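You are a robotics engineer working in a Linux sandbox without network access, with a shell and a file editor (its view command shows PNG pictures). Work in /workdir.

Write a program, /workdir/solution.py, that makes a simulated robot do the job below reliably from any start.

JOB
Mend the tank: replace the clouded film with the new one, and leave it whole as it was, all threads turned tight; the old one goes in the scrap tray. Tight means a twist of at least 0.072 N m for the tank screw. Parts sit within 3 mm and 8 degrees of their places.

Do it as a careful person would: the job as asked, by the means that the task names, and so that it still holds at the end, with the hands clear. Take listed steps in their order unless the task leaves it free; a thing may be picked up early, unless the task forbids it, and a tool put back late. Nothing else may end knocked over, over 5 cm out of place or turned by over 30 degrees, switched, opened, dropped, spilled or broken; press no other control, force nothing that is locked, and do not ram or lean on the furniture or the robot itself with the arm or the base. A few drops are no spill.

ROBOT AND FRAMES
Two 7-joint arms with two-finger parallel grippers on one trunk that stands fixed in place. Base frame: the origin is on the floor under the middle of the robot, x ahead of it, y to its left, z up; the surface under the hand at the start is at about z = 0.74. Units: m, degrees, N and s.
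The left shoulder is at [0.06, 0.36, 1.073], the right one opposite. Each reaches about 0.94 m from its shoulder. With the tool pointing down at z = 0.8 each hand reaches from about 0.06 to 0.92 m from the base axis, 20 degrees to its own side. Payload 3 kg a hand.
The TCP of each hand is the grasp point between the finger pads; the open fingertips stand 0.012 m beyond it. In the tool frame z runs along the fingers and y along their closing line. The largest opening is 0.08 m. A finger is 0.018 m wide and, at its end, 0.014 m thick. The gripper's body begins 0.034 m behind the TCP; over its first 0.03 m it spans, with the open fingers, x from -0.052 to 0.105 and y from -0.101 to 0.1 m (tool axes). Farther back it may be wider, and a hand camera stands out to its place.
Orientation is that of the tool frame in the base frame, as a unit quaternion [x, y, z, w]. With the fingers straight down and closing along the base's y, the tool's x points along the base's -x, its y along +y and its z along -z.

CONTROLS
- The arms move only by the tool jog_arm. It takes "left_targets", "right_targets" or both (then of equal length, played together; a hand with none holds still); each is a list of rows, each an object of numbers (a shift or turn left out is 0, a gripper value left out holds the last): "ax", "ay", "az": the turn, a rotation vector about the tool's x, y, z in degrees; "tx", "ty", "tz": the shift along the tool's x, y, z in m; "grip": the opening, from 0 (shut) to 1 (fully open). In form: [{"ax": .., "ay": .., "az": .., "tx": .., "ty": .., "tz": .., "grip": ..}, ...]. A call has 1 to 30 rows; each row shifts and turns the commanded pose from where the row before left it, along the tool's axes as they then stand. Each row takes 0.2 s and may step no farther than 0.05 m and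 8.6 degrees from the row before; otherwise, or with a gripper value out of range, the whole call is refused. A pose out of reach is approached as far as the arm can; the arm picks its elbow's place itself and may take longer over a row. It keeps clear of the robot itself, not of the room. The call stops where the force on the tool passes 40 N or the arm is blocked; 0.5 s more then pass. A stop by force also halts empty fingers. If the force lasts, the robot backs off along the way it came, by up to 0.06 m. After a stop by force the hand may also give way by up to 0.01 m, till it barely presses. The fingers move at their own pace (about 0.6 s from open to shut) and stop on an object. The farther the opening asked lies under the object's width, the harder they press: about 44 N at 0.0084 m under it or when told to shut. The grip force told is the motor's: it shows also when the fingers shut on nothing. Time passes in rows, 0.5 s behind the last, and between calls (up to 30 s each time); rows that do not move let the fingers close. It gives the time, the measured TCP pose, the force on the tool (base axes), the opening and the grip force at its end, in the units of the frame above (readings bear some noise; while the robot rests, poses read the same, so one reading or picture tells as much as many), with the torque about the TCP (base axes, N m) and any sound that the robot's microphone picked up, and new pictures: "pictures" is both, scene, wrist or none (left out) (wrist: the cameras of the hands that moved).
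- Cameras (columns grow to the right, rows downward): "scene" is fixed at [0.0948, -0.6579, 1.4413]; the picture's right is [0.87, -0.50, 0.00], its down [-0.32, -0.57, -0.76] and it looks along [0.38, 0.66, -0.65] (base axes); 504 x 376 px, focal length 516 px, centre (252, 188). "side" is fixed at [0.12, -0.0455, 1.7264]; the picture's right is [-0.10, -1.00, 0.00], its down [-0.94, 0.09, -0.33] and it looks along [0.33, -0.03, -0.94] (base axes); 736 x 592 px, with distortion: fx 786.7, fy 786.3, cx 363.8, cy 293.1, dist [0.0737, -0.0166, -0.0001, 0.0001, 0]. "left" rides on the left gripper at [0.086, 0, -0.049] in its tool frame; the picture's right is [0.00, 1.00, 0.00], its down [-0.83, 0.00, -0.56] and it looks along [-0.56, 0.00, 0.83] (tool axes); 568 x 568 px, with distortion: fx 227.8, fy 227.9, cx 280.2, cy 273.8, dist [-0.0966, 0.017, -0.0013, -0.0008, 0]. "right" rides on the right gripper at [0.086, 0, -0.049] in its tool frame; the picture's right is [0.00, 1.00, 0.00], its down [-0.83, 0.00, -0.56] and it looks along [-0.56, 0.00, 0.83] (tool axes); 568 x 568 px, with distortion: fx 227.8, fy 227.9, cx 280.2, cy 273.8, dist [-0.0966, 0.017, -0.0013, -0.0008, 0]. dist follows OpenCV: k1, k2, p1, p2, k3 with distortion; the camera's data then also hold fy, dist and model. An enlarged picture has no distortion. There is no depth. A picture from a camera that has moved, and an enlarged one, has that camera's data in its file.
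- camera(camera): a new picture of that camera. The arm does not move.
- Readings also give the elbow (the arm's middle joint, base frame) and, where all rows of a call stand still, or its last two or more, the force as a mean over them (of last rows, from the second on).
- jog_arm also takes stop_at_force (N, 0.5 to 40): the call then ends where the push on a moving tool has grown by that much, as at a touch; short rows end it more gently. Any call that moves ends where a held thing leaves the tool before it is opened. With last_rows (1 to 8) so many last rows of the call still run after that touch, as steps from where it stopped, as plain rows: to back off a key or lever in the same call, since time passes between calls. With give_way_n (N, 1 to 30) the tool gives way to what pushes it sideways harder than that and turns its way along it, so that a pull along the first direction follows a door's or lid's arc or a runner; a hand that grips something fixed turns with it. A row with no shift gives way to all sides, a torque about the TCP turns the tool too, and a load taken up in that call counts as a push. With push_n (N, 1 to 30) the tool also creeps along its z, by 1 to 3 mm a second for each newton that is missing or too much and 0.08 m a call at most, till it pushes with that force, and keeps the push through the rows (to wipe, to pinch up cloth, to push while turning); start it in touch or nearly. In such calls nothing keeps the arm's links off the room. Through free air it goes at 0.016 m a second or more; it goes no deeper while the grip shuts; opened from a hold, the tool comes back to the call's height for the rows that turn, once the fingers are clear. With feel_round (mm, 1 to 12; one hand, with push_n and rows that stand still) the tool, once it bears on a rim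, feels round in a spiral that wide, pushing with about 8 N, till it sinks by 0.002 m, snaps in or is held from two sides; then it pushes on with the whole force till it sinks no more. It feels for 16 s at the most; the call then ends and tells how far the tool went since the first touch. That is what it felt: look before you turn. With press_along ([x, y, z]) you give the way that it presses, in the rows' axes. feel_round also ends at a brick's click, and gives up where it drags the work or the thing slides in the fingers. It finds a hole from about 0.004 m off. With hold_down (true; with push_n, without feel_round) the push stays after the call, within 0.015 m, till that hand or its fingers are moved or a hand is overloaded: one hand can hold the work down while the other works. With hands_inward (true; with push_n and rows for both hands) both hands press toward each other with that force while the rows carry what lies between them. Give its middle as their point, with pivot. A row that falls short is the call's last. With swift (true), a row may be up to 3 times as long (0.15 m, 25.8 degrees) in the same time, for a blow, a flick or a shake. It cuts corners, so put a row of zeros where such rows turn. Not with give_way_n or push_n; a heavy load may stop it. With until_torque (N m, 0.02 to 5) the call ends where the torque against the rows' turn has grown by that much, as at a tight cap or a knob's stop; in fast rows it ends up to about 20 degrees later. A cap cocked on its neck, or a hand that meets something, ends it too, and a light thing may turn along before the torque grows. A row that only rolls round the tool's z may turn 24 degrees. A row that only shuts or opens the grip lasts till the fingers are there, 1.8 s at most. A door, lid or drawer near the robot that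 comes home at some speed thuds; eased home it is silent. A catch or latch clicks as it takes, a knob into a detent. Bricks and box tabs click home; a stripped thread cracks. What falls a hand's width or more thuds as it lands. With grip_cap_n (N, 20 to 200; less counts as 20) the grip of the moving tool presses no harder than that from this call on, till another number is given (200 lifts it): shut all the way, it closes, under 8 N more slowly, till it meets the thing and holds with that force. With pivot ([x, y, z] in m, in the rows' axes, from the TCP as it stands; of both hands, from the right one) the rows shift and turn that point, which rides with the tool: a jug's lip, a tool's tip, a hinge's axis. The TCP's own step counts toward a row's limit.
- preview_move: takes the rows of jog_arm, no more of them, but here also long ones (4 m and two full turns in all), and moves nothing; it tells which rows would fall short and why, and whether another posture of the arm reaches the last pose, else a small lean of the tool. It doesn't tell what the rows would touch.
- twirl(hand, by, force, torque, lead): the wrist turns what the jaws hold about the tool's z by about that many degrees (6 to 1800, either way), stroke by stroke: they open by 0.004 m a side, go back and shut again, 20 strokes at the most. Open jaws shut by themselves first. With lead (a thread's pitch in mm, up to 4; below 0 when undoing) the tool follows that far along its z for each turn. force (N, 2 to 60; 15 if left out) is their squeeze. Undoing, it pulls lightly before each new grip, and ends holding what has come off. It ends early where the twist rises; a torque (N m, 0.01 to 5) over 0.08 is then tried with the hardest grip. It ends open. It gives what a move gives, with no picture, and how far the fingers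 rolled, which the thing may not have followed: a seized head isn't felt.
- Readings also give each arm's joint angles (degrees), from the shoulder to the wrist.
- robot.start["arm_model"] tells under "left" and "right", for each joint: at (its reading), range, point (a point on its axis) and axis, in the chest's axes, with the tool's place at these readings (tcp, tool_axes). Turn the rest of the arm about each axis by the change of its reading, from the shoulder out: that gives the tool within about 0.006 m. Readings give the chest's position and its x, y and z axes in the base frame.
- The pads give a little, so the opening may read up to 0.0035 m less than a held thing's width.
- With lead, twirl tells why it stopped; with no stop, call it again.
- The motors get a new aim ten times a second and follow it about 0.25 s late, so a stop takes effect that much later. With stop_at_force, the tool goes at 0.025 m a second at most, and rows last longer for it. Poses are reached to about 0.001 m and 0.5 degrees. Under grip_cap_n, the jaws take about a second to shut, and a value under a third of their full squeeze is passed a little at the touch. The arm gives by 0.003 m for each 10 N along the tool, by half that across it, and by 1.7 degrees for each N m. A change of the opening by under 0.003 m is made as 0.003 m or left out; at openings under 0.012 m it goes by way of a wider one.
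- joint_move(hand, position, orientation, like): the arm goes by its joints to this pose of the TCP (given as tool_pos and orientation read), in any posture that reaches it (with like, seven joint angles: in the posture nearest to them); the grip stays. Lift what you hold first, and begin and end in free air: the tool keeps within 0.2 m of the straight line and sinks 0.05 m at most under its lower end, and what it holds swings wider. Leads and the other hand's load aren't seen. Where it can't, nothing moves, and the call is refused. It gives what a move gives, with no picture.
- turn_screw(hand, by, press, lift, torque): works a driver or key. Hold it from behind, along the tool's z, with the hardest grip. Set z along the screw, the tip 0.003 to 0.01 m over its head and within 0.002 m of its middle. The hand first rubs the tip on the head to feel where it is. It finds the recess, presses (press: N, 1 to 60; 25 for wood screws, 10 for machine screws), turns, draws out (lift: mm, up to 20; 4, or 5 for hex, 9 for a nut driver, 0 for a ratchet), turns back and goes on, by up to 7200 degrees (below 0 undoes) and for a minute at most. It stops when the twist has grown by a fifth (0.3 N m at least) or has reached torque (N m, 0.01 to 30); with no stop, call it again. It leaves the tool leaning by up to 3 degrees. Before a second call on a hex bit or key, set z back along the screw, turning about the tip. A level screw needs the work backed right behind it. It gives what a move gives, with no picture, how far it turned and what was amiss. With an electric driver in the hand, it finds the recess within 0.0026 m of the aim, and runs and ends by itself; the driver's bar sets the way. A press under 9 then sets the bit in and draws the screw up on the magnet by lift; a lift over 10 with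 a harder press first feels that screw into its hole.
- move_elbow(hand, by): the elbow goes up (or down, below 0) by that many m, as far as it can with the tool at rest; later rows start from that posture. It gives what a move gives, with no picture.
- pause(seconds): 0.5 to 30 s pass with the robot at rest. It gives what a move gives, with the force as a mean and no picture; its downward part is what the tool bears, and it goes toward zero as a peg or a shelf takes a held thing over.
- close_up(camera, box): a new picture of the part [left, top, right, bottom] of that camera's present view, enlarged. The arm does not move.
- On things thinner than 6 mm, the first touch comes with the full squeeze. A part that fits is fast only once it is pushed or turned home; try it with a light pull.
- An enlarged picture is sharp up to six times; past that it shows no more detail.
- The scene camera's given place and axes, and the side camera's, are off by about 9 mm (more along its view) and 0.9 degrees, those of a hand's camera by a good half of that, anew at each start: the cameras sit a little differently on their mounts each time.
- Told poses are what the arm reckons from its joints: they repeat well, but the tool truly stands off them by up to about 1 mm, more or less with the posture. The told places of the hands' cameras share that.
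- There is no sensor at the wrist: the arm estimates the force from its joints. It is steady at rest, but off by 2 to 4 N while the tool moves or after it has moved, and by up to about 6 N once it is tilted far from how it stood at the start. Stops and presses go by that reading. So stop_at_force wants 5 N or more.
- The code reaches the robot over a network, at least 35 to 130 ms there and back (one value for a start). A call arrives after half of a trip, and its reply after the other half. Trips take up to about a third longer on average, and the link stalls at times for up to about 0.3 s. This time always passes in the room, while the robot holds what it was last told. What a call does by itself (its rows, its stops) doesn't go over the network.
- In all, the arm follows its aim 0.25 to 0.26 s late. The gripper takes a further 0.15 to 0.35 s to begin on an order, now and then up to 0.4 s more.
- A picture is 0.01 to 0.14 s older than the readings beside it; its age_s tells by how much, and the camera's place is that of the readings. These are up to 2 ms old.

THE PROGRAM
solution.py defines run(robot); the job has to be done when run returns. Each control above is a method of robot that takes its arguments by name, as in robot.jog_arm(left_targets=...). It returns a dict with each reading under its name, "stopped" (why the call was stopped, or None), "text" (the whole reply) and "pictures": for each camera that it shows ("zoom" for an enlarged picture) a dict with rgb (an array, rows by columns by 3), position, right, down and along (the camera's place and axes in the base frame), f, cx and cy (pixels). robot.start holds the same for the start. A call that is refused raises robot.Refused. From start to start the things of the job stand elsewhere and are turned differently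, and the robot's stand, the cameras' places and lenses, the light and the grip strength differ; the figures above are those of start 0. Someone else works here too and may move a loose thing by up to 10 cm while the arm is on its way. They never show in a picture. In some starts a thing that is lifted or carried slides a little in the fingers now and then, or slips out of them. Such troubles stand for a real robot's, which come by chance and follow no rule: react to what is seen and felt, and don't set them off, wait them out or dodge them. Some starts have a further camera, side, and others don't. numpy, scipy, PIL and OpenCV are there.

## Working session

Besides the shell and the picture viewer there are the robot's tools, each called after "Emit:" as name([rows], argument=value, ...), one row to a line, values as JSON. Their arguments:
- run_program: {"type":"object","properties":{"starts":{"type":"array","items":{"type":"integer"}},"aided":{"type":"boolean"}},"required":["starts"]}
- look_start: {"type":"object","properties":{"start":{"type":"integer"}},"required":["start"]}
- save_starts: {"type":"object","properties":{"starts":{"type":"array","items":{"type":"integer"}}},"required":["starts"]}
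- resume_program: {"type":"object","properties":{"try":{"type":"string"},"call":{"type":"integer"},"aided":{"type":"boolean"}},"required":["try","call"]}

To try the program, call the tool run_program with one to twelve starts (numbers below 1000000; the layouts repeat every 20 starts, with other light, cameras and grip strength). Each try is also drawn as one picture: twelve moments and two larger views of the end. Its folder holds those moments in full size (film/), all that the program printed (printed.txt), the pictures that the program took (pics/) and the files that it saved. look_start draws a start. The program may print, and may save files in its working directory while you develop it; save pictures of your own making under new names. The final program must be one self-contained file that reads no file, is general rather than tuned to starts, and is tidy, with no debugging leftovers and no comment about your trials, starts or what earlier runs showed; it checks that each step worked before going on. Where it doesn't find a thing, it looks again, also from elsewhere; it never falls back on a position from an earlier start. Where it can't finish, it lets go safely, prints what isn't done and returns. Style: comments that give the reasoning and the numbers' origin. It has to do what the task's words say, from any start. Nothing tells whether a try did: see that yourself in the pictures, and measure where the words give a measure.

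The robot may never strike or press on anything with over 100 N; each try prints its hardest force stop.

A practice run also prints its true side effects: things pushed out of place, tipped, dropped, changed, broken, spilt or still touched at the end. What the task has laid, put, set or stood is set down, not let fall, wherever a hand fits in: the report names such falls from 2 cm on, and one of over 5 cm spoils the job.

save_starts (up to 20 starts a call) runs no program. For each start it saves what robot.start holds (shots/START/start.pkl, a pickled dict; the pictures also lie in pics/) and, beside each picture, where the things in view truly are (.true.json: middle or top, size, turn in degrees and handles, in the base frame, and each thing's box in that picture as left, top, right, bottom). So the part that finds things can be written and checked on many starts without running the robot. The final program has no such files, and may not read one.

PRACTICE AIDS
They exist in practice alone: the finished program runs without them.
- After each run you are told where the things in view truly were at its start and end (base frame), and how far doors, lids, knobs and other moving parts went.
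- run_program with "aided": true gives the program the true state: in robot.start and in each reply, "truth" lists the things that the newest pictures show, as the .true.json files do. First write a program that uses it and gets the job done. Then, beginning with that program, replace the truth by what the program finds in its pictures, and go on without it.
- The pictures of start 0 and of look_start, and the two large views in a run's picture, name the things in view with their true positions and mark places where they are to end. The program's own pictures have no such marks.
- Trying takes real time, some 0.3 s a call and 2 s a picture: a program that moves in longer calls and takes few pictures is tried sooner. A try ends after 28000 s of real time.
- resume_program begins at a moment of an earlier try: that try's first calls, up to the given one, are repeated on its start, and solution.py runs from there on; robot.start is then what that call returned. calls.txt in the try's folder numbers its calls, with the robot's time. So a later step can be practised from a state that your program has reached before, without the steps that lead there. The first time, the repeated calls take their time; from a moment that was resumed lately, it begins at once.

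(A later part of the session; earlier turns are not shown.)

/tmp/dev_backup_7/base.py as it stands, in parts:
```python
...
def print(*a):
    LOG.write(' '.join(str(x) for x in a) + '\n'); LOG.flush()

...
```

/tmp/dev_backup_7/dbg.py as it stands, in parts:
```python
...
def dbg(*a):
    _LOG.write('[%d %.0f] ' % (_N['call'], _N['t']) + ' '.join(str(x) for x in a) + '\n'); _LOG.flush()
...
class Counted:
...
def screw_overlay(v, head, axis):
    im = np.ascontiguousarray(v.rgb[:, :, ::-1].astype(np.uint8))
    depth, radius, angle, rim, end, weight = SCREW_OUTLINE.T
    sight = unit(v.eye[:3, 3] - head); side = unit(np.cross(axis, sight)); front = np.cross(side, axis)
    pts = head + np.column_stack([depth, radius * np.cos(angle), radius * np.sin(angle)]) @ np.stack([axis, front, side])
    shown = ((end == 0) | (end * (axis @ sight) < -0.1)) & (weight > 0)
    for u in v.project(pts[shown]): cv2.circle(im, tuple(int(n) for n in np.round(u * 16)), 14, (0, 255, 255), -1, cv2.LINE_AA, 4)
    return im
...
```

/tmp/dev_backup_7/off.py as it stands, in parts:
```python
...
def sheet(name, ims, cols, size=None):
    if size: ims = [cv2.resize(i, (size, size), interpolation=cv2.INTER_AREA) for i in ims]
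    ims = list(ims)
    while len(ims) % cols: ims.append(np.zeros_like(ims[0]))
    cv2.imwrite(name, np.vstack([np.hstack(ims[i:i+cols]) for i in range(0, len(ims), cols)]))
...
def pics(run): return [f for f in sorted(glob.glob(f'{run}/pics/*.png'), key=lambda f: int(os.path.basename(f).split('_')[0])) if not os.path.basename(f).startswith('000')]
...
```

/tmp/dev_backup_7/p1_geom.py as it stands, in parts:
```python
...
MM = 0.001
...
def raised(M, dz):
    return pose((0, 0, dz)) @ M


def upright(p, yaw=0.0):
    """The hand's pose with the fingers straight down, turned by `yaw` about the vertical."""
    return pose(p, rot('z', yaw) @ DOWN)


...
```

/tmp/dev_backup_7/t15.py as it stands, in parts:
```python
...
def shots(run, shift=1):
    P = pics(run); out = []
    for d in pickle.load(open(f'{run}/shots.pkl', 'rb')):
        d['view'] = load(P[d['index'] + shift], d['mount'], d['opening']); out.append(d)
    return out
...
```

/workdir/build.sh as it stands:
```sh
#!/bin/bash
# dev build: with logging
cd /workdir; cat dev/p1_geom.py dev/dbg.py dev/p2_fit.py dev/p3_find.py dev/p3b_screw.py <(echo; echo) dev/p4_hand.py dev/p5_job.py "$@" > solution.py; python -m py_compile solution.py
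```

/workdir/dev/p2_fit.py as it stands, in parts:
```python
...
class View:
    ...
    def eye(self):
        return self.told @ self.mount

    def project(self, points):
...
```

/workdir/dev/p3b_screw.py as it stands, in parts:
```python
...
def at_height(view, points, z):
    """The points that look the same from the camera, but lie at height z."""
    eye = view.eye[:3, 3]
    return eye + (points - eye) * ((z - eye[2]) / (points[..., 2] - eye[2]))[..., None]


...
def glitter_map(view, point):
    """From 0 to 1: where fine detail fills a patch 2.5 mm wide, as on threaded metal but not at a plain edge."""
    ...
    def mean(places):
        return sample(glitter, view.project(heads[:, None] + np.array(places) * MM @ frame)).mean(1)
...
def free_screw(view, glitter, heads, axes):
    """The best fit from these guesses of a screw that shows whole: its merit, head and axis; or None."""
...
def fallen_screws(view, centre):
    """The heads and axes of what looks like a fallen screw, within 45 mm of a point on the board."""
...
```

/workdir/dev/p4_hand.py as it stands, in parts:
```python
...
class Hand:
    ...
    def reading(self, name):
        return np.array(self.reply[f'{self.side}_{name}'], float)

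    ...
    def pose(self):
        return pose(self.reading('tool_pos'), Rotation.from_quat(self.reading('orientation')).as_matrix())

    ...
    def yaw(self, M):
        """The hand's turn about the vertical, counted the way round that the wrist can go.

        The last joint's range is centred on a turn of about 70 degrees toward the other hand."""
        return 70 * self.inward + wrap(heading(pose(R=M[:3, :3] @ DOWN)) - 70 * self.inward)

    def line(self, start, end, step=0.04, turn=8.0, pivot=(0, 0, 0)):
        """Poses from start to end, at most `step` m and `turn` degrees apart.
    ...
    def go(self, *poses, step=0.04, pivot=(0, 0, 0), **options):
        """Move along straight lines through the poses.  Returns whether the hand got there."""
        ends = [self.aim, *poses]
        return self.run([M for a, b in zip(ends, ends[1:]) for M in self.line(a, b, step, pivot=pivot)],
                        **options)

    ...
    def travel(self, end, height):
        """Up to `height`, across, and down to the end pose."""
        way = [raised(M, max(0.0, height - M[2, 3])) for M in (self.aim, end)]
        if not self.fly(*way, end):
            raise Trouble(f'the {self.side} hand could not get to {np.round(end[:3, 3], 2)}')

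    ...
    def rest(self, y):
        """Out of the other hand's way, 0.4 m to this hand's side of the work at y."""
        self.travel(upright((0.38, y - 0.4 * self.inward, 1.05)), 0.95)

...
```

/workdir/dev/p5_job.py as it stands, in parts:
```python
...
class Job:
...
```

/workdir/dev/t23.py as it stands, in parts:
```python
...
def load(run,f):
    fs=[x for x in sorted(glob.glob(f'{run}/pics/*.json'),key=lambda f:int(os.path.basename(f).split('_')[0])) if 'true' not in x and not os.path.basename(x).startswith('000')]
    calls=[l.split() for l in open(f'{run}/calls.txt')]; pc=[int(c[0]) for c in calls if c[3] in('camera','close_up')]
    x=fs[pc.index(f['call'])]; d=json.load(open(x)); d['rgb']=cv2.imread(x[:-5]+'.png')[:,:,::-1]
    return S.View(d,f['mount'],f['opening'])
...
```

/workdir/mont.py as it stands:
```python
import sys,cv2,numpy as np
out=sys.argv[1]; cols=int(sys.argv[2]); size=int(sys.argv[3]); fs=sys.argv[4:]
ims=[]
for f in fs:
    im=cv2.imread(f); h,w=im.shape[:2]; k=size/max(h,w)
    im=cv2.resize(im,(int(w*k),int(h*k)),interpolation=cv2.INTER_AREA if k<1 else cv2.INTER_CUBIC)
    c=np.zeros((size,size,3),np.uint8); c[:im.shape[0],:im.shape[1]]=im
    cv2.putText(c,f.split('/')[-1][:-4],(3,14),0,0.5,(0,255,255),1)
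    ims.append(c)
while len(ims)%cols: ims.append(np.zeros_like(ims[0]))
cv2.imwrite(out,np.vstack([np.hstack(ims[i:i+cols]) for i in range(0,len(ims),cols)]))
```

```bash
cd /workdir && ls runs/046_start115 | head -20; sed -n '615,622p' runs/046_start115/calls.txt | cut -c1-400; cat dev/dbg.py; cat dev/xlib.py; cat dev/x17.py
```

```text
calls.txt
film
film.png
fit_008_clamp_ring.jpg
fit_011_clamp_ring.jpg
fit_014_clamp_ring.jpg
fit_017_clamp_ring.jpg
fit_020_clamp_ring.jpg
fit_023_clamp_ring.jpg
fit_027_clamp_ring.jpg
fit_030_clamp_ring.jpg
fit_033_clamp_ring.jpg
fit_036_clamp_ring.jpg
fit_039_clamp_ring.jpg
fit_042_clamp_ring.jpg
fit_045_clamp_ring.jpg
fit_063_clamp_ring.jpg
fit_082_clamp_ring.jpg
fit_1001_free.jpg
fit_1004_free.jpg
615 1080.0 s jog_arm
616 1081.0 s pause
617 1081.2 s close_up
618 1084.6 s jog_arm
619 1086.4 s jog_arm
620 1087.2 s jog_arm
621 1089.1 s jog_arm
622 1090.0 s jog_arm
import pickle, builtins
np.set_printoptions(precision=2, suppress=True, linewidth=250)
_LOG = open('log.txt', 'w'); _N = {'pic': 0, 'call': 0, 't': 0.0, 'truth': None}
def dbg(*a):
    _LOG.write('[%d %.0f] ' % (_N['call'], _N['t']) + ' '.join(str(x) for x in a) + '\n'); _LOG.flush()
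def vec(M): return np.r_[M[:3, 3] * 1000, Rotation.from_matrix(M[:3, :3]).as_rotvec(degrees=True)]
def dbg_move(h, rows, options):
    r = h.reply; P = h.pose
    err = np.r_[(P[:3, 3] - h.aim[:3, 3]) * 1000, Rotation.from_matrix(P[:3, :3] @ h.aim[:3, :3].T).as_rotvec(degrees=True)]
    ex = {k: v for k, v in r.items() if not k.startswith(('left', 'right', 'chest')) and k not in ('text', 'pictures', 'truth', 'time_s') and v is not None}
    dbg('  ', h.side[0], len(rows), options or '', 'at', P[:3, 3] * 1000, 'yaw %.0f' % h.yaw(P), 'err', err, 'F', h.reading('wrist_force'), 'M', h.reading('moment'), 'open %.1f/%.0f' % (h.opening * 1000, h.reading('grasp_force')), 'J7', h.reading('joint angles')[6], str(ex)[:200] if ex else '')
def dbg_pic(h, reply):
    _N['pic'] += 1
    tr = reply.get('truth')
    if tr is not None:
        tr = tr['things'] if isinstance(tr, dict) else tr
        L = [(t['name'][:7], t['centre'], t['yaw'], t['tilt']) for t in tr if 'centre' in t and t['name'] in ('film', 'clouded film', 'blue clamp ring', 'tank screw', 'resin tank body', 'stubby screwdriver')]
        _N['raw'] = tr
        for x in L:
            if x[0] == 'stubby ':
                if x[2] != _N.get('driver'): dbg('DRIVER', x[1:])
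                _N['driver'] = x[2]
        L = [x for x in L if x not in (_N['truth'] or []) and x[0] != 'stubby ']; _N['truth'] = [(t['name'][:7], t['centre'], t['yaw'], t['tilt']) for t in tr if 'tilt' in t and 'centre' in t]
        if L: dbg('      truth', str(L).replace(' ', '').replace("'", ''))
def dbg_fit(view, part, M, found, share):
    model = part.edges; model.name = part.name.replace(' ', '_')
    dbg('    fit', model.name, 'share %.2f' % share, 'pose', found[:3, 3] * 1000, 'head %.2f tilt %.2f' % (heading(found), tilt(found)), 'moved', vec(inv(M) @ found), dbg_paint(view, found))
    im = np.ascontiguousarray(view.rgb[:, :, ::-1].astype(np.uint8))
    rows = np.array(model.rows); P = carry(found, rows[:, :3])
    sight = carry(inv(found), view.eye[:3, 3]) - rows[:, :3]
    f1, f2 = (sight * rows[:, 6:9]).sum(1) > 0, (sight * rows[:, 9:12]).sum(1) > 0
    use = ((f1 != f2) if model.hue else (f1 | f2)) & view.shows(P)
    for u in view.project(P[use]): cv2.circle(im, tuple(int(n) for n in np.round(u * 16)), 12, (0, 255, 255), -1, cv2.LINE_AA, 4)
    cv2.imwrite('fit_%03d_%s.jpg' % (_N['call'], model.name), im)
    _FITS.append(dict(index=_N['pic'] - 1, call=_N['call'], model=model.name, M=M, found=found, share=share, mount=view.mount, opening=view.opening)); pickle.dump(_FITS, open('fits.pkl', 'wb'))
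_FITS = []
class Counted:
    def __init__(s, robot): s._r = robot
    def __getattr__(s, k):
        f = getattr(s._r, k)
        if k in ('start', 'Refused'): return f
        def g(**kw):
            out = f(**kw); _N['call'] += 1; _N['t'] = out.get('time_s', _N['t']); return out
        return g
def print(*a):
    dbg('PRINT', *a); builtins.print(*a)


def save(job, tag='state'):
    d = {k: v for k, v in vars(job).items() if k not in ('left', 'right', 'robot')}
    pickle.dump(dict(d, mounts=(job.left.mount, job.right.mount), aims=(job.left.aim, job.right.aim), call=_N['call']), open(tag + '.pkl', 'wb'))



def dbg_paint(view, M):
    P = carry(M, [(x * MM, y * MM, 0) for x in range(-70, 71, 10) for y in (-47, 47) if abs(x) != 50] + [(x * MM, y * MM, 0) for x in (-79, 79) for y in range(-45, 46, 10) if abs(y) > 10])
    P = P[view.shows(P)]
    if not len(P): return ''
    c = view.colours(view.project(P)[None])[0]
    return 'paint v %.0f pic %.0f blue %.2f' % (np.median(c.max(-1)), np.median(view.rgb.max(-1)), np.median(blueness(c)))


def screw_overlay(v, head, axis):
    im = np.ascontiguousarray(v.rgb[:, :, ::-1].astype(np.uint8))
    depth, radius, angle, rim, end, weight = SCREW_OUTLINE.T
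    sight = unit(v.eye[:3, 3] - head); side = unit(np.cross(axis, sight)); front = np.cross(side, axis)
    pts = head + np.column_stack([depth, radius * np.cos(angle), radius * np.sin(angle)]) @ np.stack([axis, front, side])
    shown = ((end == 0) | (end * (axis @ sight) < -0.1)) & (weight > 0)
    for u in v.project(pts[shown]): cv2.circle(im, tuple(int(n) for n in np.round(u * 16)), 14, (0, 255, 255), -1, cv2.LINE_AA, 4)
    return im
def dbg_screw(view, head, axis, score, held=None, mouth=None):
    if mouth is not None: dbg('    HOLE score %.2f' % score, 'off', (head - mouth) * 1000, 'axis', axis)
    else: dbg('    SCREW score %.2f' % score, 'head', head * 1000, 'axis', axis, '' if held is None else 'held %s' % vec(held))
    cv2.imwrite('fit_%03d_screw.jpg' % _N['call'], screw_overlay(view, head, axis))
_SHOTS = []
def keep(v, tag, **kw):
    tr = [t for t in _N.get('raw', []) if t['name'] == 'tank screw']
    _SHOTS.append(dict(index=_N['pic'] - 1, call=_N['call'], tag=tag, mount=v.mount, opening=v.opening, truth=tr, **kw)); pickle.dump(_SHOTS, open('shots.pkl', 'wb'))
def dbg_free(view, head, axis, score, shine):
    dbg('    FREE score %.2f shine %.2f' % (score, shine), 'head', head * 1000, 'axis', axis)
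    if shine > 0.5: cv2.imwrite('fit_%03d_free.jpg' % _N['call'], screw_overlay(view, head, axis))

def peek(job, spot, tag):
    """picture of a screw standing in a hole; logs truth"""
    hand = job.left
    v = hand.view([spot + (0, 0, 0.0), spot + (0, 0, 0.014)])
    dbg('PEEK', tag)
    cv2.imwrite('peek_%03d.jpg' % _N['call'], v.rgb[:, :, ::-1].astype(np.uint8))
    return v
_SHOTS = []
def keep(v, tag, **kw):
    tr = [t for t in _N.get('raw', []) if t['name'] == 'tank screw']
    _SHOTS.append(dict(index=_N['pic'] - 1, call=_N['call'], tag=tag, mount=v.mount, opening=v.opening, truth=tr, **kw)); pickle.dump(_SHOTS, open('shots.pkl', 'wb'))

def run(robot):
    robot = Counted(robot); job = Job(robot); R = job.right
    def driver(r):
        tr = r['truth']; tr = tr['things'] if isinstance(tr, dict) else tr
        return [t for t in tr if 'screwdriver' in t['name']]
    d = np.array(driver(robot.start)[0]['centre'])
    R.grip(0)
    for deg in (0, -30, -50, -70, -90):
        u = rot('z', deg)[:, 0]; yaw = 90 + deg
        a = upright((*(d + 0.05 * u)[:2], 0.845), yaw)
        R.travel(a, 0.9)
        R.go(upright((*(d + 0.019 * u)[:2], 0.845), yaw), step=2 * MM, stop_at_force=5)
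        R.go(a, step=4 * MM)
        t = driver(robot.camera(camera='scene'))
        if t:
            print(deg, t[0]['centre'], t[0]['yaw'], t[0]['tilt'])
            if abs(t[0]['yaw'] - 95) > 45: break
    R.rest(0.0)
```

```bash
cd /workdir && cat > dev/x18.py <<'EOF'


def run(robot):
    robot = Counted(robot); job = Job(robot); L = job.left
    def show(tag):
        print(tag, np.round(L.pose[:3, 3], 3), round(L.yaw(L.pose)), 'J', L.reading('joint angles'), 'elbow', L.reading('elbow'), L.reply.get('stopped'))
        print('    TEXT', L.reply['text'].split('time_s')[0][:400].replace('\n', ' | '))
    print([ (j['range']) for j in robot.start.get('arm_model', {}).get('left', {}).get('joints', [])] if 'arm_model' in robot.start else list(robot.start))
    show('start')
    print('right', job.right.pose[:3, 3], job.right.reading('elbow'))
    def preview(end):
        rows, _ = L.rows(L.line(L.aim, end))
        print('PREVIEW', robot.preview_move(left_targets=rows[:30])['text'][:700])
    end = upright((0.5495, -0.147, 0.87), 0)
    preview(end)
    L.go(end); show('far'); print(L.reply['text'])
    L.go(raised(L.aim, 0.04)); show('up')
    end = upright((0.573, -0.076, 0.91), -80)
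    preview(end)
    L.go(end); show('turn')
    for by in (0.1, -0.2):
        try:
            L.reply = robot.move_elbow(hand='left', by=by); L.aim = L.pose; show('elbow %s' % by)
        except robot.Refused as e: print(e)
        preview(end)
    L.rest(-0.027); show('rest')
    try: L.travel(upright((0.573, -0.076, 0.83), -80), 0.83)
    except Trouble as e: print(e)
    show('back')
EOF
./build.sh dev/x18.py
```

```text
(no output)
```

Emit:
resume_program(try="046_start115", call=615, aided=true)

```text
start 115: the program ran to its end; ended at 1096 s after 11 calls; force stops 3, the hardest at 40 N; side effects: none; picture: runs/047_start115/film.png
truly, at the start (base frame, m): film middle [0.52, 0.17, 0.761], turned -92.0 degrees; blue clamp ring middle [0.53, -0.025, 0.782], turned -90.0 degrees; tank screw middle [0.483, 0.025, 0.78], turned -90.0 degrees; tank screw middle [0.483, -0.075, 0.78], turned -90.0 degrees; tank screw middle [0.577, 0.025, 0.78], turned -90.0 degrees; tank screw middle [0.577, -0.075, 0.78], turned -90.0 degrees; clouded film middle [0.53, -0.025, 0.783], turned -90.0 degrees; scrap tray top [0.5, -0.255, 0.753], turned 90.0 degrees; teal work t-shirt middle [0.799, 0.365, 0.781], its own corners (two of the hem, then the upper outer ends) [[0.843, 0.501, 0.742], [0.817, 0.365, 0.741], [0.722, 0.451, 0.743], [0.878, 0.435, 0.741]], the middle of its top edge [0.79, 0.226, 0.749], 13% lying open; scrap tray middle [0.5, -0.255, 0.76], turned -90.0 degrees; resin tank leaflet middle [0.748, -0.001, 0.873], turned -88.0 degrees; folded teal t-shirt middle [0.477, 0.491, 0.769], turned -89.0 degrees; resin tank body middle [0.53, -0.025, 0.769], turned -90.0 degrees; folded teal t-shirt middle [0.494, 0.496, 0.749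], turned -91.0 degrees; stubby screwdriver middle [0.335, -0.192, 0.797], turned 95.0 degrees; resin tank parts board middle [0.46, -0.025, 0.759], turned -90.0 degrees
truly, at the end (base frame, m): film middle [0.527, -0.026, 0.783], turned -90.0 degrees; blue clamp ring middle [0.527, -0.026, 0.782], turned -90.0 degrees; tank screw middle [0.48, 0.024, 0.784], turned -98.0 degrees; tank screw middle [0.343, 0.138, 0.758], turned -63.0 degrees; tank screw middle [0.343, 0.171, 0.758], turned -112.0 degrees; tank screw middle [0.39, -0.011, 0.752], turned 78.0 degrees; clouded film middle [0.497, -0.255, 0.761], turned 0.0 degrees; scrap tray top [0.499, -0.256, 0.753], turned 90.0 degrees; resin tank body middle [0.527, -0.026, 0.769], turned -90.0 degrees; resin tank parts board middle [0.458, -0.026, 0.759], turned -90.0 degrees; resin tank leaflet middle [0.748, -0.001, 0.873], turned -88.0 degrees; scrap tray middle [0.499, -0.256, 0.76], turned -90.0 degrees; stubby screwdriver middle [0.333, -0.193, 0.797], turned 95.0 degrees
8 -0.36  1.37]
PREVIEW left hand would fall short: row 8, 9 (row 8: joint 1 at its end (1 is at the shoulder); short by 0.027 m and 0.0 degrees; another posture of the arm reaches the last pose)
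far [ 0.55 -0.08  0.87] 0 J [163.6 -90.9 -88.9  96.4 -91.   91.1  80.1] elbow [0.39 0.37 1.07] None
    TEXT 
time_s: 1082.5
left_tool_pos: [0.5506, -0.0808, 0.8698]
left_orientation: [-0.001, 1.0, -0.001, 0.002]
left_wrist_force: [-0.2, -0.2, -1.0]
left_moment: [-0.07, -0.08, -0.03]
left_opening: 0.0798
left_grasp_force: 0.0
left_joint angles: [163.6, -90.9, -88.9, 96.4, -91.0, 91.1, 80.1]
left_elbow: [0.386, 0.3701, 1.0699]
left hand out of reach, approached as far as the arm can: row 8 (row 8: joint 1 at its end (1 is at the shoulder); short by 0.027 m and 0.0 degrees)
right_tool_pos: [0.3803, -0.4263, 1.0493]
right_orientation: [0.001, 1.0, 0.0, 0.0]
right_wrist_force: [0.6, 0.1, -0.5]
right_moment: [-0.14, -0.11, 0.04]
right_opening: 0.0397
right_grasp_force: 0.0
right_joint angles: [-4.1, -39.8, -7.3, 158.3, -5.4, 61.4, -7.0]
right_elbow: [-0.08, -0.3609, 1.3681]
left joints allow a turn about the tool's z of: [280.0, -30.0]
chest position: [-0.0, -0.0001, 1.073]
chest axes: [[1.0, 0.0, 0.0], [0.0, 1.0, 0.0], [0.0, 0.0, 1.0]]
stops so far: 3, the hardest at 40 N
up [ 0.55 -0.08  0.91] 0 J [163.6 -83.8 -89.3  96.  -84.1  89.9  79.8] elbow [0.39 0.37 1.11] None
    TEXT 
PREVIEW left hand would fall short: row 3, 9 (row 3: joint 1 at its end (1 is at the shoulder); short by 0.001 m and 4.0 degrees; another posture of the arm reaches the last pose)
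turn [ 0.56 -0.08  0.91] -18 J [163.7 -80.1 -92.2  95.2 -80.4  86.8  60.9] elbow [0.38 0.37 1.12] None
    TEXT 
elbow 0.1 [ 0.56 -0.08  0.91] -18 J [163.7 -80.1 -92.2  95.2 -80.4  86.8  60.8] elbow [0.38 0.37 1.12] None
    TEXT 
PREVIEW left hand would fall short: row 3, 7 (row 3: joint 1 at its end (1 is at the shoulder); short by 0.002 m and 4.0 degrees; another posture of the arm reaches the last pose)
elbow -0.2 [ 0.56 -0.08  0.91] -18 J [163.7 -85.  -88.4  95.1 -85.   91.   61.3] elbow [0.38 0.37 1.1 ] None
    TEXT 
PREVIEW left hand would fall short: row 3, 7 (row 3: joint 1 at its end (1 is at the shoulder); short by 0.002 m and 4.0 degrees; another posture of the arm reaches the last pose)
rest [0.38 0.37 1.05] 0 J [ 70.2 -82.4 -55.9 153.3 -56.   97.6  48.1] elbow [0.02 0.67 1.16] None
    TEXT 
back [ 0.57 -0.08  0.83] -80 J [ 60.3  42.2 -22.6  97.4  21.5  44.6 -52.4] elbow [0.22 0.14 1.26] None
    TEXT
```

```bash
cd /workdir && ./L 046_start115 454 490 200 | sed -E 's/\{stops so far.*//; s/ M \[.*//' | cut -c1-170; ls runs/046_start115/fit_4[5-9]*
```

```text
[454 800] l 1 at [384.1 -12.8 815.3] yaw 30 err [0.2 -0.7 -0.1 -0.11 -0.03 -0.] F [0.9 -0.6 -2.2]
[454 800] PRINT a screw does not go down; trying again
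[455 801] l 1 at [384.1 -12.7 815.3] yaw 30 err [0.14 -0.39 -0.07 0. 0.12 0.] F [0.8 -0.5 -2.1]
[456 802] l 1 at [384.1 -12.6 855.2] yaw 30 err [0.14 -0.29 -0.17 -0.08 -0.02 -0.] F [-1.2 -0.4 -1.7]
[457 806] l 16 at [574.8 -76. 827.4] yaw -80 err [0.15 0.97 0.43 0.07 0.09 0.39] F [-0.6 0.1 -1.8]
[459 807] truth [(film,[0.527,-0.026,0.783],-90.0,0),(bluecl,[0.527,-0.026,0.782],-90.0,0),(tanksc,[0.48,0.024,0.784],-98.0,0),(tanksc,[0.343,0.138,0.758],-63.0,0),(tanks
[459 807] fit clamp_ring share 0.99 pose [526.35 -25.84 785.01] head 89.76 tilt 0.10 moved [0.91 1.49 -0.03 0.06 0. -0.01] paint v 142 pic 121 blue 0.47
[461 808] HOLE score 0.13 off [-0.13 2.75 1.55] axis [0.03 -0.17 -0.99]
[462 812] l 12 at [343.3 204.8 800.4] yaw -79 err [-0.83 -0.54 -0.15 0. 0. 0.55] F [0.5 -1.8 -1.1]
[464 813] fit screw_strip share 0.93 pose [342.64 188.56 758.6] head 89.89 tilt 0.13 moved [0.33 1.44 0.02 0.01 -0.02 -0.03] paint v 114 pic 126 blue -0.99
[466 814] HOLE score -0.04 off [0.79 2.08 5.75] axis [0.01 0.08 -1.]
[467 816] l 1 at [343.1 205.1 800.4] yaw -80 err [-0.78 -0.08 -0.1 0.07 0.09 -0.19] F [0.2 -1.8 -1.2]
[468 819] l 13 at [383.1 -13. 869.7] yaw 0 err [-0.8 -1. -0.3 0.23 0.11 0.] F [1.5 -0.2 -2.]
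[470 820] FREE score 0.14 shine 0.93 head [384.93 -10.6 749.01] axis [0.09 -0.04 1.]
[470 820] FREE score 0.12 shine 0.94 head [370.17 -11.64 776.73] axis [-0. -0.04 1.]
[471 822] l 3 at [372. -11. 870.5] yaw -0 err [-0.72 0.14 0.5 0.23 0.11 -0.11] F [2.6 -1.8 -1.3]
[473 823] FREE score 0.11 shine 0.94 head [372.67 -10.67 769.69] axis [-0.04 -0.02 1.]
[474 828] l 15 at [371.9 -10.9 869.9] yaw -100 err [-0.82 0.24 -0.1 -0.16 0.01 0.02] F [0.8 -0.4 -0.9]
[476 828] FREE score 0.09 shine 0.62 head [384.05 -12.55 746.54] axis [0.78 0.14 0.61]
[477 833] l 19 at [432.6 -52.9 870.3] yaw 30 err [0.34 -0.07 0.3 -0.11 -0.03 0.27] F [0.3 -1.9 -1.9]
[479 834] FREE score 0.02 shine 0.76 head [382.98 -9.31 749.35] axis [0.77 -0.22 0.59]
[480 841] l 28 at [373.9 -25.4 870.2] yaw -170 err [-0.13 0.67 0.2 -0.22 -0.13 -0.24] F [0.3 -0.2 -1.5]
[482 842] FREE score 0.15 shine 0.25 head [388.64 -10.36 744.03] axis [0.44 0.03 0.9]
[483 848] l 24 at [453.7 -11.9 870.3] yaw 0 err [-0.2 0.1 0.3 -0.23 0. 0.11] F [-0.2 -0.8 -2.3]
[485 849] FREE score 0.10 shine 0.28 head [481.25 -43.58 751.8] axis [0.35 0.89 -0.28]
[485 849] FREE score 0.13 shine 0.40 head [462.27 -36.39 782.3] axis [0.42 0.83 -0.36]
[485 849] FREE score 0.14 shine 0.19 head [480.99 -18.76 753.31] axis [0.28 0.93 -0.25]
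[485 849] FREE score 0.16 shine 0.50 head [463.36 -22.2 781.15] axis [-0.08 1. 0.03]
[486 852] l 5 at [384.2 58.2 870.8] yaw -0 err [0.3 0.2 0.8 0.11 -0.23 0.] F [-0.7 0.5 -0.6]
[489 855] l 6 at [383.6 -81.7 869.9] yaw -0 err [-0.3 0.3 -0.1 0.23 -0.11 0.] F [0. -0.4 -1.8]
runs/046_start115/fit_459_clamp_ring.jpg
runs/046_start115/fit_461_screw.jpg
runs/046_start115/fit_464_screw_strip.jpg
runs/046_start115/fit_466_screw.jpg
runs/046_start115/fit_470_free.jpg
runs/046_start115/fit_473_free.jpg
runs/046_start115/fit_476_free.jpg
runs/046_start115/fit_479_free.jpg
runs/046_start115/fit_485_free.jpg
```

```bash
cd /workdir && python mont.py v/a.png 4 450 runs/046_start115/fit_470_free.jpg runs/046_start115/fit_473_free.jpg runs/046_start115/fit_476_free.jpg runs/046_start115/fit_479_free.jpg
```

```text
(no output)
```

View /workdir/v/a.png

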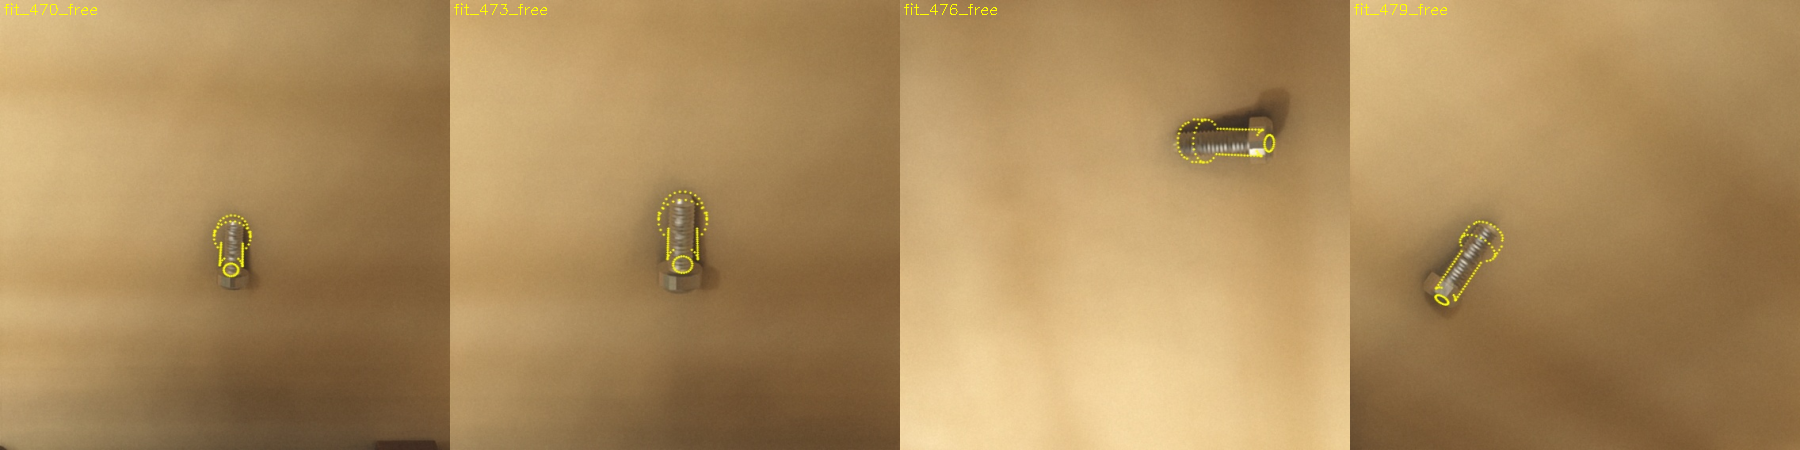

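```bash
cd /workdir && cat dev/off.py; for f in dev/t1[6-9].py dev/t2[0-3].py; do echo "== $f"; head -c 900 $f; done; ls runs/*/shots.pkl | wc -l; nproc
```

```text
import json, glob, sys, time, os
for f in ('p1_geom','p2_fit','p3_find','p3b_screw'):
    if os.path.exists(f'/workdir/dev/{f}.py'): exec(open(f'/workdir/dev/{f}.py').read())
np.set_printoptions(precision=2, suppress=True, linewidth=200)
def load(f, mount=None, opening=0.08):
    p = json.load(open(f[:-4] + '.json')); p['rgb'] = cv2.imread(f)[:, :, ::-1]
    return View(p, mount, opening)
def truths(s):
    th = {}
    for f in glob.glob(f'/workdir/shots/{s % 20}/pics/*.true.json'):
        for t in json.load(open(f))['things']:
            if 'centre' in t: th[t['name']] = t
    return th
def draw(v, model, M, k=1):
    im = cv2.resize(np.ascontiguousarray(v.rgb[:, :, ::-1].astype(np.uint8)), None, fx=k, fy=k, interpolation=cv2.INTER_CUBIC)
    rows = np.array(model.rows); P = carry(M, rows[:, :3])
    sight = carry(inv(M), v.eye[:3, 3]) - rows[:, :3]
    f1, f2 = (sight * rows[:, 6:9]).sum(1) > 0, (sight * rows[:, 9:12]).sum(1) > 0
    use = ((f1 != f2) if model.hue else (f1 | f2)) & v.shows(P)
    for u in (v.project(P[use]) + .5) * k - .5: cv2.circle(im, tuple(np.round(u * 16).astype(int)), 12, (0, 255, 255), -1, cv2.LINE_AA, 4)
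    return im
def sheet(name, ims, cols, size=None):
    if size: ims = [cv2.resize(i, (size, size), interpolation=cv2.INTER_AREA) for i in ims]
    ims = list(ims)
    while len(ims) % cols: ims.append(np.zeros_like(ims[0]))
    cv2.imwrite(name, np.vstack([np.hstack(ims[i:i+cols]) for i in range(0, len(ims), cols)]))
def vec(M): return np.r_[M[:3, 3] * 1000, Rotation.from_matrix(M[:3, :3]).as_rotvec(degrees=True)]

import pickle
def pics(run): return [f for f in sorted(glob.glob(f'{run}/pics/*.png'), key=lambda f: int(os.path.basename(f).split('_')[0])) if not os.path.basename(f).startswith('000')]
def fits(run):
    out = []; P = pics(run)
    for k, d in enumerate(pickle.load(open(f'{run}/fits.pkl', 'rb'))):
        d['file'] = P[d.get('index', k + 1)]
        d['view'] = load(d['file'], d['mount'], d['opening']); out.append(d)
    return out
== dev/t16.py
exec(open('/workdir/dev/t15.py').read().split("if __name__")[0])
def dbg_screw(*a): pass
D = shots('runs/031_start25')
T = np.array([t['centre'] for t in D[-1]['truth']])
def ray_to(view, pts, z):
    e = view.eye[:3, 3]; r = pts - e
    return e + r * ((z - e[2]) / r[..., 2])[..., None]
def spot_screws(view, z, centre, half):
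    points, rgb, seen = plan(view, z + 4 * MM, centre, half)
    u = view.project(points).astype(np.float32)
    scale = view.focal[0] / np.linalg.norm(np.r_[centre, z] - view.eye[:3, 3])
    tensor = edge_tensor(view.rgb, max(0.5 * MM * scale, 0.7))
    soft = tensor / (np.sqrt(tensor[..., :1] + tensor[..., 2:]) + 0.35) ** 2
    xx, xy, yy = np.moveaxis(cv2.remap(cv2.GaussianBlur(soft, (0, 0), 3 * MM * scale), u, None, cv2.INTER_LINEAR), -1, 0)
    busy = ((xx + yy) / 2 - np.hypot((xx - yy) / 2, xy)) * seen
    peaks = (busy == cv2.dilate(busy, np.ones((7, 7)))) &== dev/t17.py
exec(open('/workdir/dev/t15.py').read().split("if __name__")[0])
def dbg_screw(*a): pass
def dbg_hole(view, head, axis, score, hole, mouth): print('   score %.2f hole %.2f' % (score, hole), (head - mouth) * 1000, axis)
for run in ('runs/031_start25', 'runs/030_start30'):
  for d in shots(run):
    if d['tag'] == 'sweep': continue
    t0 = time.time(); print(d['tag'], end='')
    standing_screw(d['view'], d['mouth'], 0.0119 if 'ring' in d['tag'] else STRIP_H)
print(time.time() - t0)
== dev/t18.py
exec(open('/workdir/dev/t15.py').read().split("if __name__")[0])
exec('def screw_overlay' + open('dev/dbg.py').read().split('def screw_overlay')[1].split('def dbg_screw')[0])
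def dbg_screw(*a, **k): pass
run = sys.argv[1]; D = [d for d in shots(run) if d['tag'] == 'tile']
T = np.unique(np.array([t['centre'] for d in D for t in d['truth']]), axis=0); ims = []
for d in D:
    t0 = time.time(); out = loose_screws(d['view'], d['centre'])
    v = d['view']; uT = v.project(T)
    inside = [k for k in range(len(T)) if (np.abs(at_height(v, T[k], d['centre'][2]) - d['centre'])[:2] < 0.042).all()]
    print(d['centre'] * 1000, len(out), 'cands %.1f s' % (time.time() - t0), 'has', inside, '|', ' '.join('%.2f/%.2f%s%s' % (s, g, 'slh'[0 if a[2] < -0.7 else 2 if a[2] > 0.7 else 1], '*%d' % np.linalg.norm(uT - v.project(h + 7.6 * MM * a), axis=1).argmin() if np.linalg.norm(uT - v.project(h + 7.6 * MM *== dev/t19.py
exec(open('/workdir/dev/t15.py').read().split("if __name__")[0])
run = sys.argv[1]; D = [d for d in shots(run) if d['tag'] == 'tile']; ims = []
for k in (1, 6, 7, 18, 13, 8, 0, 17):
    d = D[k]; v = d['view']; out = loose_screws(v, d['centre']); h, a, s = out[0]
    u = v.project(h + 6 * MM * a); ims.append(cv2.resize(cv2.getRectSubPix(np.ascontiguousarray(v.rgb[:, :, ::-1]).astype(np.uint8), (150, 150), tuple(map(float, u))), (450, 450), interpolation=cv2.INTER_CUBIC))
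    sight = unit(v.eye[:3, 3] - h); side = unit(np.cross(a, sight)); front = np.cross(side, a)
    dep = np.arange(4, 15, 0.1) * MM; ang = np.radians([-45, -22, 0, 22, 45])
    P = h + dep[None, :, None] * a + 2.4 * MM * (np.cos(ang)[:, None, None] * front + np.sin(ang)[:, None, None] * side)
    g = np.sqrt(v.colours(v.project(P)).mean(-1) + 4); g -= g.mean(1, keepdims=True)
    per = np.array([0.5, 0.6, 0.7, 0.75, 0.8,== dev/t20.py
exec(open('/workdir/dev/t15.py').read().split("if __name__")[0])
run = sys.argv[1]; D = [d for d in shots(run) if d['tag'] == 'tile']; ims = []
def glitter(view, point):
    scale = view.focal[0] / np.linalg.norm(point - view.eye[:3, 3])
    root = np.sqrt(view.rgb.mean(-1) + 4)
    fine = cv2.GaussianBlur(root, (0, 0), 0.17 * MM * scale)
    g = np.hypot(*np.gradient(fine)) * scale * MM
    size = int(1.25 * MM * scale) * 2 + 1
    m = cv2.medianBlur(np.clip(g * 100, 0, 255).astype(np.uint8), size).astype(np.float32) / 100
    return m
for k in (1, 6, 7, 18, 13, 8, 0, 17, 12, 14, 19, 15):
    d = D[k]; v = d['view']; m = glitter(v, d['centre']); print(k, np.median(m), m.max())
    ims.append(cv2.applyColorMap(np.clip(m * 170, 0, 255).astype(np.uint8), cv2.COLORMAP_INFERNO))
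sheet('v/a.png', ims, 4, 480)
== dev/t21.py
exec(open('/workdir/dev/t15.py').read().split("if __name__")[0])
def dbg_screw(view, head, axis, score, held=None, mouth=None): print('  %.2f' % score, vec(held) if held is not None else (head - mouth) * 1000)
run = 'runs/033_start25'; P = pics(run); mount = pickle.load(open(f'{run}/shots.pkl', 'rb'))[0]['mount']
import re
n = 0
for f in P:
    v = load(f, mount, 0.008)
    # in-hand close-ups look at the fingertips
    u = v.project(carry(v.tool, (0, 0, 0.014)))
    if 'zoom' in f and np.linalg.norm(u - 284) < 30: print(os.path.basename(f), end=''); held_screw(v)
for run in ('runs/031_start25', 'runs/030_start30'):
  for d in shots(run):
    if d['tag'] == 'sweep': continue
    print(d['tag'], end=''); standing_screw(d['view'], d['mouth'], 0.0119 if 'ring' in d['tag'] else STRIP_H)
== dev/t22.py
exec(open('/workdir/dev/t15.py').read().split("if __name__")[0])
LOG = []
def dbg_free(view, head, axis, score, shine): LOG.append((score, shine, head, axis, view))
from multiprocessing import Pool
def work(a):
    run, k = a
    d = ALL[run][k]; LOG.clear()
    out = list(fallen_screws(d['view'], d['centre']))
    v = d['view']; rows = []
    for score, shine, head, axis, _ in LOG:
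        mid = head + 7 * MM * axis
        near = min([(np.linalg.norm(at_height(v, mid, t['centre'][2]) - t['centre']), t['tilt']) for t in d['truth']] or [(1, 0)])
        rows.append((run[5:8], d['call'], score, shine, head * 1000, axis, near[0] * 1000, near[1]))
    return rows
ALL = {r: [d for d in shots(r) if d['tag'] == 'tile'] for r in sys.argv[1:]}
jobs = [(r, k) for r in ALL for k in range(len(ALL[r]))]
print(len(jobs), os.cpu_count())
with Pool(os.cpu_count()) as p: R = sum(p.map(work, jobs), [])
p== dev/t23.py
import sys,glob,os,json,pickle,numpy as np,cv2
sys.path.insert(0,'/tmp'); import final_v2 as S
from multiprocessing import Pool
MM=.001
def model(lower,hw):
    m=S.film_edges()
    for r in m.rows:
        p=np.array(r[:2])
        if min(np.linalg.norm(p-xy) for xy in S.SCREW_XY+S.PIN_XY)<3.2*MM: r[12]=hw
    if lower:
        n=len(m.rows)
        m.rectangle((S.HALF_L,S.HALF_W),-S.FILM_H,-1,keep=lambda p:abs(p[1])>S.TAB_HALF_W+4*MM)
        for r in m.rows[n:]: r[12]=lower
    return m
V={'old':model(0,1),'low':model(1,1),'low+h2':model(1,2),'h3':model(0,3),'low.5+h2':model(.5,2)}
holes=S.Edges()
for xy in S.SCREW_XY+S.PIN_XY: holes.circle(xy,S.HOLE_R,0,inward=True)
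def load(run,f):
    fs=[x for x in sorted(glob.glob(f'{run}/pics/*.json'),key=lambda f:int(os.path.basename(f).split('_')[0])) if 'true' not in x and not os.path.basename(x).startswith('000')]
    calls=[l.split() for l 11
2
```

```bash
cd /workdir && cat dev/t15.py | head -14; python - <<'EOF'
import pickle,glob
for f in sorted(glob.glob('runs/*/shots.pkl')):
    D=pickle.load(open(f,'rb'))
    import collections
    print(f, collections.Counter(d['tag'] for d in D), len(glob.glob(f.replace('shots.pkl','pics/*.png'))))
EOF
```

```text
exec(open('/workdir/dev/off.py').read())
def shots(run, shift=1):
    P = pics(run); out = []
    for d in pickle.load(open(f'{run}/shots.pkl', 'rb')):
        d['view'] = load(P[d['index'] + shift], d['mount'], d['opening']); out.append(d)
    return out
if __name__ == '__main__':
    D = shots('runs/031_start25')
    for d in D:
        print(d['tag'], [(t['centre'], t['yaw'], t['tilt']) for t in d['truth']] if d['tag'] == 'sweep' else '', d['view'].rgb.shape)
    sheet('v/a.png', [d['view'].rgb[:, :, ::-1].astype(np.uint8) for d in D if d['tag'] == 'sweep'] + [d['view'].rgb[:, :, ::-1].astype(np.uint8) for d in D if d['tag'] != 'sweep'][:4], 4, 460)
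runs/030_start30/shots.pkl Counter({'ring empty': 3, 'strip full': 3, 'strip empty': 2, 'ring full': 2}) 28
runs/031_start25/shots.pkl Counter({'ring empty': 4, 'strip full': 4, 'sweep': 4, 'strip empty': 2, 'ring full': 2}) 36
runs/032_start25/shots.pkl Counter({'tile': 20}) 26
runs/033_start25/shots.pkl Counter({'tile': 53, 'side': 42}) 188
runs/034_start30/shots.pkl Counter({'side': 27, 'tile': 12}) 112
runs/035_start30/shots.pkl Counter({'tile': 189, 'side': 22}) 267
runs/036_start30/shots.pkl Counter({'tile': 15, 'side': 4}) 35
runs/037_start30/shots.pkl Counter({'tile': 102, 'side': 8}) 224
runs/041_start48/shots.pkl Counter({'tile': 4, 'side': 2}) 142
runs/042_start56/shots.pkl Counter({'side': 2, 'tile': 1}) 143
runs/046_start115/shots.pkl Counter({'tile': 126, 'side': 26}) 296
```

```bash
cd /workdir && cat > dev/t24.py <<'EOF'
exec(open('/workdir/dev/t15.py').read().split("if __name__")[0])
for run in ('runs/046_start115','runs/042_start56','runs/041_start48','runs/037_start30'):
    D = pickle.load(open(f'{run}/shots.pkl', 'rb'))
    P = pics(run)
    d = D[0]; print(run, d['index'], d['call'], P[d['index']], P[min(d['index']+1,len(P)-1)], d['tag'])
    for t in d['truth']: print('   ', t)
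EOF
python dev/t24.py | cut -c1-420
```

```text
runs/046_start115 105 470 runs/046_start115/pics/520_zoom.png runs/046_start115/pics/523_zoom.png tile
    {'name': 'tank screw', 'centre': [0.48, 0.024, 0.784], 'size': [0.009, 0.009, 0.019], 'yaw': -98.0, 'tilt': 0, 'foot_top_z': [0.774, 0.793]}
    {'name': 'tank screw', 'centre': [0.343, 0.138, 0.758], 'size': [0.009, 0.009, 0.019], 'yaw': -63.0, 'tilt': 0, 'foot_top_z': [0.749, 0.768]}
    {'name': 'tank screw', 'centre': [0.343, 0.171, 0.758], 'size': [0.009, 0.009, 0.019], 'yaw': -112.0, 'tilt': 0, 'foot_top_z': [0.749, 0.768]}
    {'name': 'tank screw', 'centre': [0.39, -0.011, 0.752], 'size': [0.009, 0.009, 0.019], 'yaw': 78.0, 'tilt': 80, 'foot_top_z': [0.745, 0.76]}
runs/042_start56 114 496 runs/042_start56/pics/546_zoom.png runs/042_start56/pics/549_zoom.png tile
    {'name': 'tank screw', 'centre': [0.534, -0.024, 0.784], 'size': [0.009, 0.009, 0.019], 'yaw': -64.0, 'tilt': 0, 'foot_top_z': [0.774, 0.793]}
    {'name': 'tank screw', 'centre': [0.396, 0.089, 0.758], 'size': [0.009, 0.009, 0.019], 'yaw': -106.0, 'tilt': 0, 'foot_top_z': [0.749, 0.768]}
    {'name': 'tank screw', 'centre': [0.441, -0.055, 0.758], 'size': [0.009, 0.009, 0.019], 'yaw': 133.0, 'tilt': 0, 'foot_top_z': [0.749, 0.768]}
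    {'name': 'tank screw', 'centre': [0.628, -0.124, 0.784], 'size': [0.009, 0.009, 0.019], 'yaw': -21.0, 'tilt': 0, 'foot_top_z': [0.774, 0.793]}
runs/041_start48 57 261 runs/041_start48/pics/303_zoom.png runs/041_start48/pics/306_zoom.png tile
    {'name': 'tank screw', 'centre': [0.444, 0.157, 0.752], 'size': [0.009, 0.009, 0.019], 'yaw': -148.0, 'tilt': 80, 'foot_top_z': [0.745, 0.759]}
    {'name': 'tank screw', 'centre': [0.439, -0.046, 0.758], 'size': [0.009, 0.009, 0.019], 'yaw': -107.0, 'tilt': 0, 'foot_top_z': [0.749, 0.768]}
    {'name': 'tank screw', 'centre': [0.533, 0.055, 0.758], 'size': [0.009, 0.009, 0.019], 'yaw': -64.0, 'tilt': 0, 'foot_top_z': [0.749, 0.768]}
    {'name': 'tank screw', 'centre': [0.533, -0.045, 0.758], 'size': [0.009, 0.009, 0.019], 'yaw': -70.0, 'tilt': 0, 'foot_top_z': [0.749, 0.768]}
runs/037_start30 103 435 runs/037_start30/pics/484_zoom.png runs/037_start30/pics/487_zoom.png tile
    {'name': 'tank screw', 'centre': [0.483, 0.175, 0.784], 'size': [0.009, 0.009, 0.019], 'yaw': -95.0, 'tilt': 0, 'foot_top_z': [0.774, 0.793]}
    {'name': 'tank screw', 'centre': [0.346, 0.289, 0.758], 'size': [0.009, 0.009, 0.019], 'yaw': -142.0, 'tilt': 0, 'foot_top_z': [0.749, 0.768]}
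    {'name': 'tank screw', 'centre': [0.348, 0.316, 0.762], 'size': [0.009, 0.009, 0.019], 'yaw': -175.0, 'tilt': 84, 'foot_top_z': [0.755, 0.769]}
    {'name': 'tank screw', 'centre': [0.577, 0.074, 0.784], 'size': [0.009, 0.009, 0.019], 'yaw': -104.0, 'tilt': 0, 'foot_top_z': [0.774, 0.793]}
```

```bash
cd /workdir && cat > dev/t25.py <<'EOF'
exec(open('/workdir/dev/off.py').read())
exec('def screw_overlay' + open('dev/dbg.py').read().split('def screw_overlay')[1].split('def dbg_screw')[0])
from multiprocessing import Pool
LOG = []
def dbg_free(view, head, axis, score, shine): LOG.append((score, shine, head, axis))
def items(run):
    P = pics(run); D = [d for d in pickle.load(open(f'{run}/shots.pkl', 'rb')) if d['tag'] in ('tile', 'side')]
    def mid(d): return d['centre'] if d['tag'] == 'tile' else d['ray'].mean(0)
    def miss(s):
        out = []
        for d in D[:6]:
            if d['index'] + s >= len(P): return 1e9
            v = load(P[d['index'] + s], d['mount'], d['opening']); out.append(np.linalg.norm(v.project(mid(d)) - 284))
        return np.mean(out)
    s = min((0, 1), key=miss)
    for d in D: d['file'] = P[d['index'] + s]; d['run'] = run[5:]
    return D
def lying(d, v):
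    out = []
    for t in d['truth']:
        c = np.array(t['centre'])
        if t['tilt'] > 45 and (np.abs(v.project(c) - 284) < 250).all():
            if d['tag'] == 'tile' and np.abs(at_height(v, c, d['centre'][2]) - d['centre'])[:2].max() > 0.04: continue
            if d['tag'] == 'side' and np.linalg.norm(d['ray'] - c, axis=1).min() > 0.014: continue
            out.append(c)
    return out
def fit(d, v):
    LOG.clear()
    if d['tag'] == 'tile': return list(fallen_screws(v, d['centre']))
    ray, ways = d['ray'], d['ways']
    f = free_screw(v, glitter_map(v, ray[len(ray) // 4]), np.repeat(ray, len(ways), 0), np.tile(ways, (len(ray), 1)))
    return [f[1:]] if f else []
def work(d):
    v = load(d['file'], d['mount'], d['opening']); T = lying(d, v)
    if not T and MODE == 'true': return []
    if T and MODE == 'false': return []
    out = fit(d, v); res = []
    if MODE == 'false':
        T = [h + 7 * MM * a for h, a in out if not any(np.linalg.norm(at_height(v, h + 7 * MM * a, t['centre'][2]) - t['centre']) < 0.009 for t in d['truth'])]
    for c in T:
        near = lambda h, a: np.linalg.norm(v.project(h + 7.6 * MM * a) - v.project(c))
        ok = [o for o in out if near(*o) < 45]
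        L = [l for l in LOG if near(l[2], l[3]) < 45]
        if ok: L = [l for l in L if l[2] is ok[0][0] or np.allclose(l[2], ok[0][0])] or L
        l = max(L, key=lambda l: 2 * l[0] + l[1]) if L else None
        im = screw_overlay(v, l[2], l[3]) if l else np.ascontiguousarray(v.rgb[:, :, ::-1].astype(np.uint8))
        k = v.focal[0] / np.linalg.norm(c - v.eye[:3, 3]) * 0.032
        im = cv2.resize(cv2.getRectSubPix(im, (int(k), int(k)), tuple(map(float, v.project(c)))), (180, 180), interpolation=cv2.INTER_AREA)
        cv2.putText(im, '%s %s%d' % (d['run'][:3], d['tag'][0], d['call']), (2, 12), 0, 0.42, (255, 255, 255), 1)
        if l: cv2.putText(im, '%.2f %.2f z%.1f' % (l[0], l[1], l[3][2]), (2, 175), 0, 0.45, (0, 255, 0) if ok else (0, 0, 255), 1)
        res.append(im)
    return res
MODE = sys.argv[1]
if len(sys.argv) > 3: exec(open(sys.argv[3]).read())
D = sum((items(r) for r in ('runs/046_start115', 'runs/042_start56', 'runs/041_start48', 'runs/037_start30', 'runs/036_start30', 'runs/035_start30', 'runs/034_start30', 'runs/033_start25')), [])
if MODE == 'false': D = [d for d in D if d['tag'] == 'tile' and d['run'][:3] in ('046', '037', '041', '033')]
else: D = [d for d in D if d['tag'] == 'tile' or 'ray' in d]
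with Pool(2) as p: ims = sum(p.map(work, D, 4), [])
print(len(D), len(ims)); sheet(sys.argv[2], ims[:66], 11)
EOF
time OMP_NUM_THREADS=1 python dev/t25.py true v/a.png
```

```text
635 164
real	0m57.608s
user	1m37.140s
sys	0m13.995s
```

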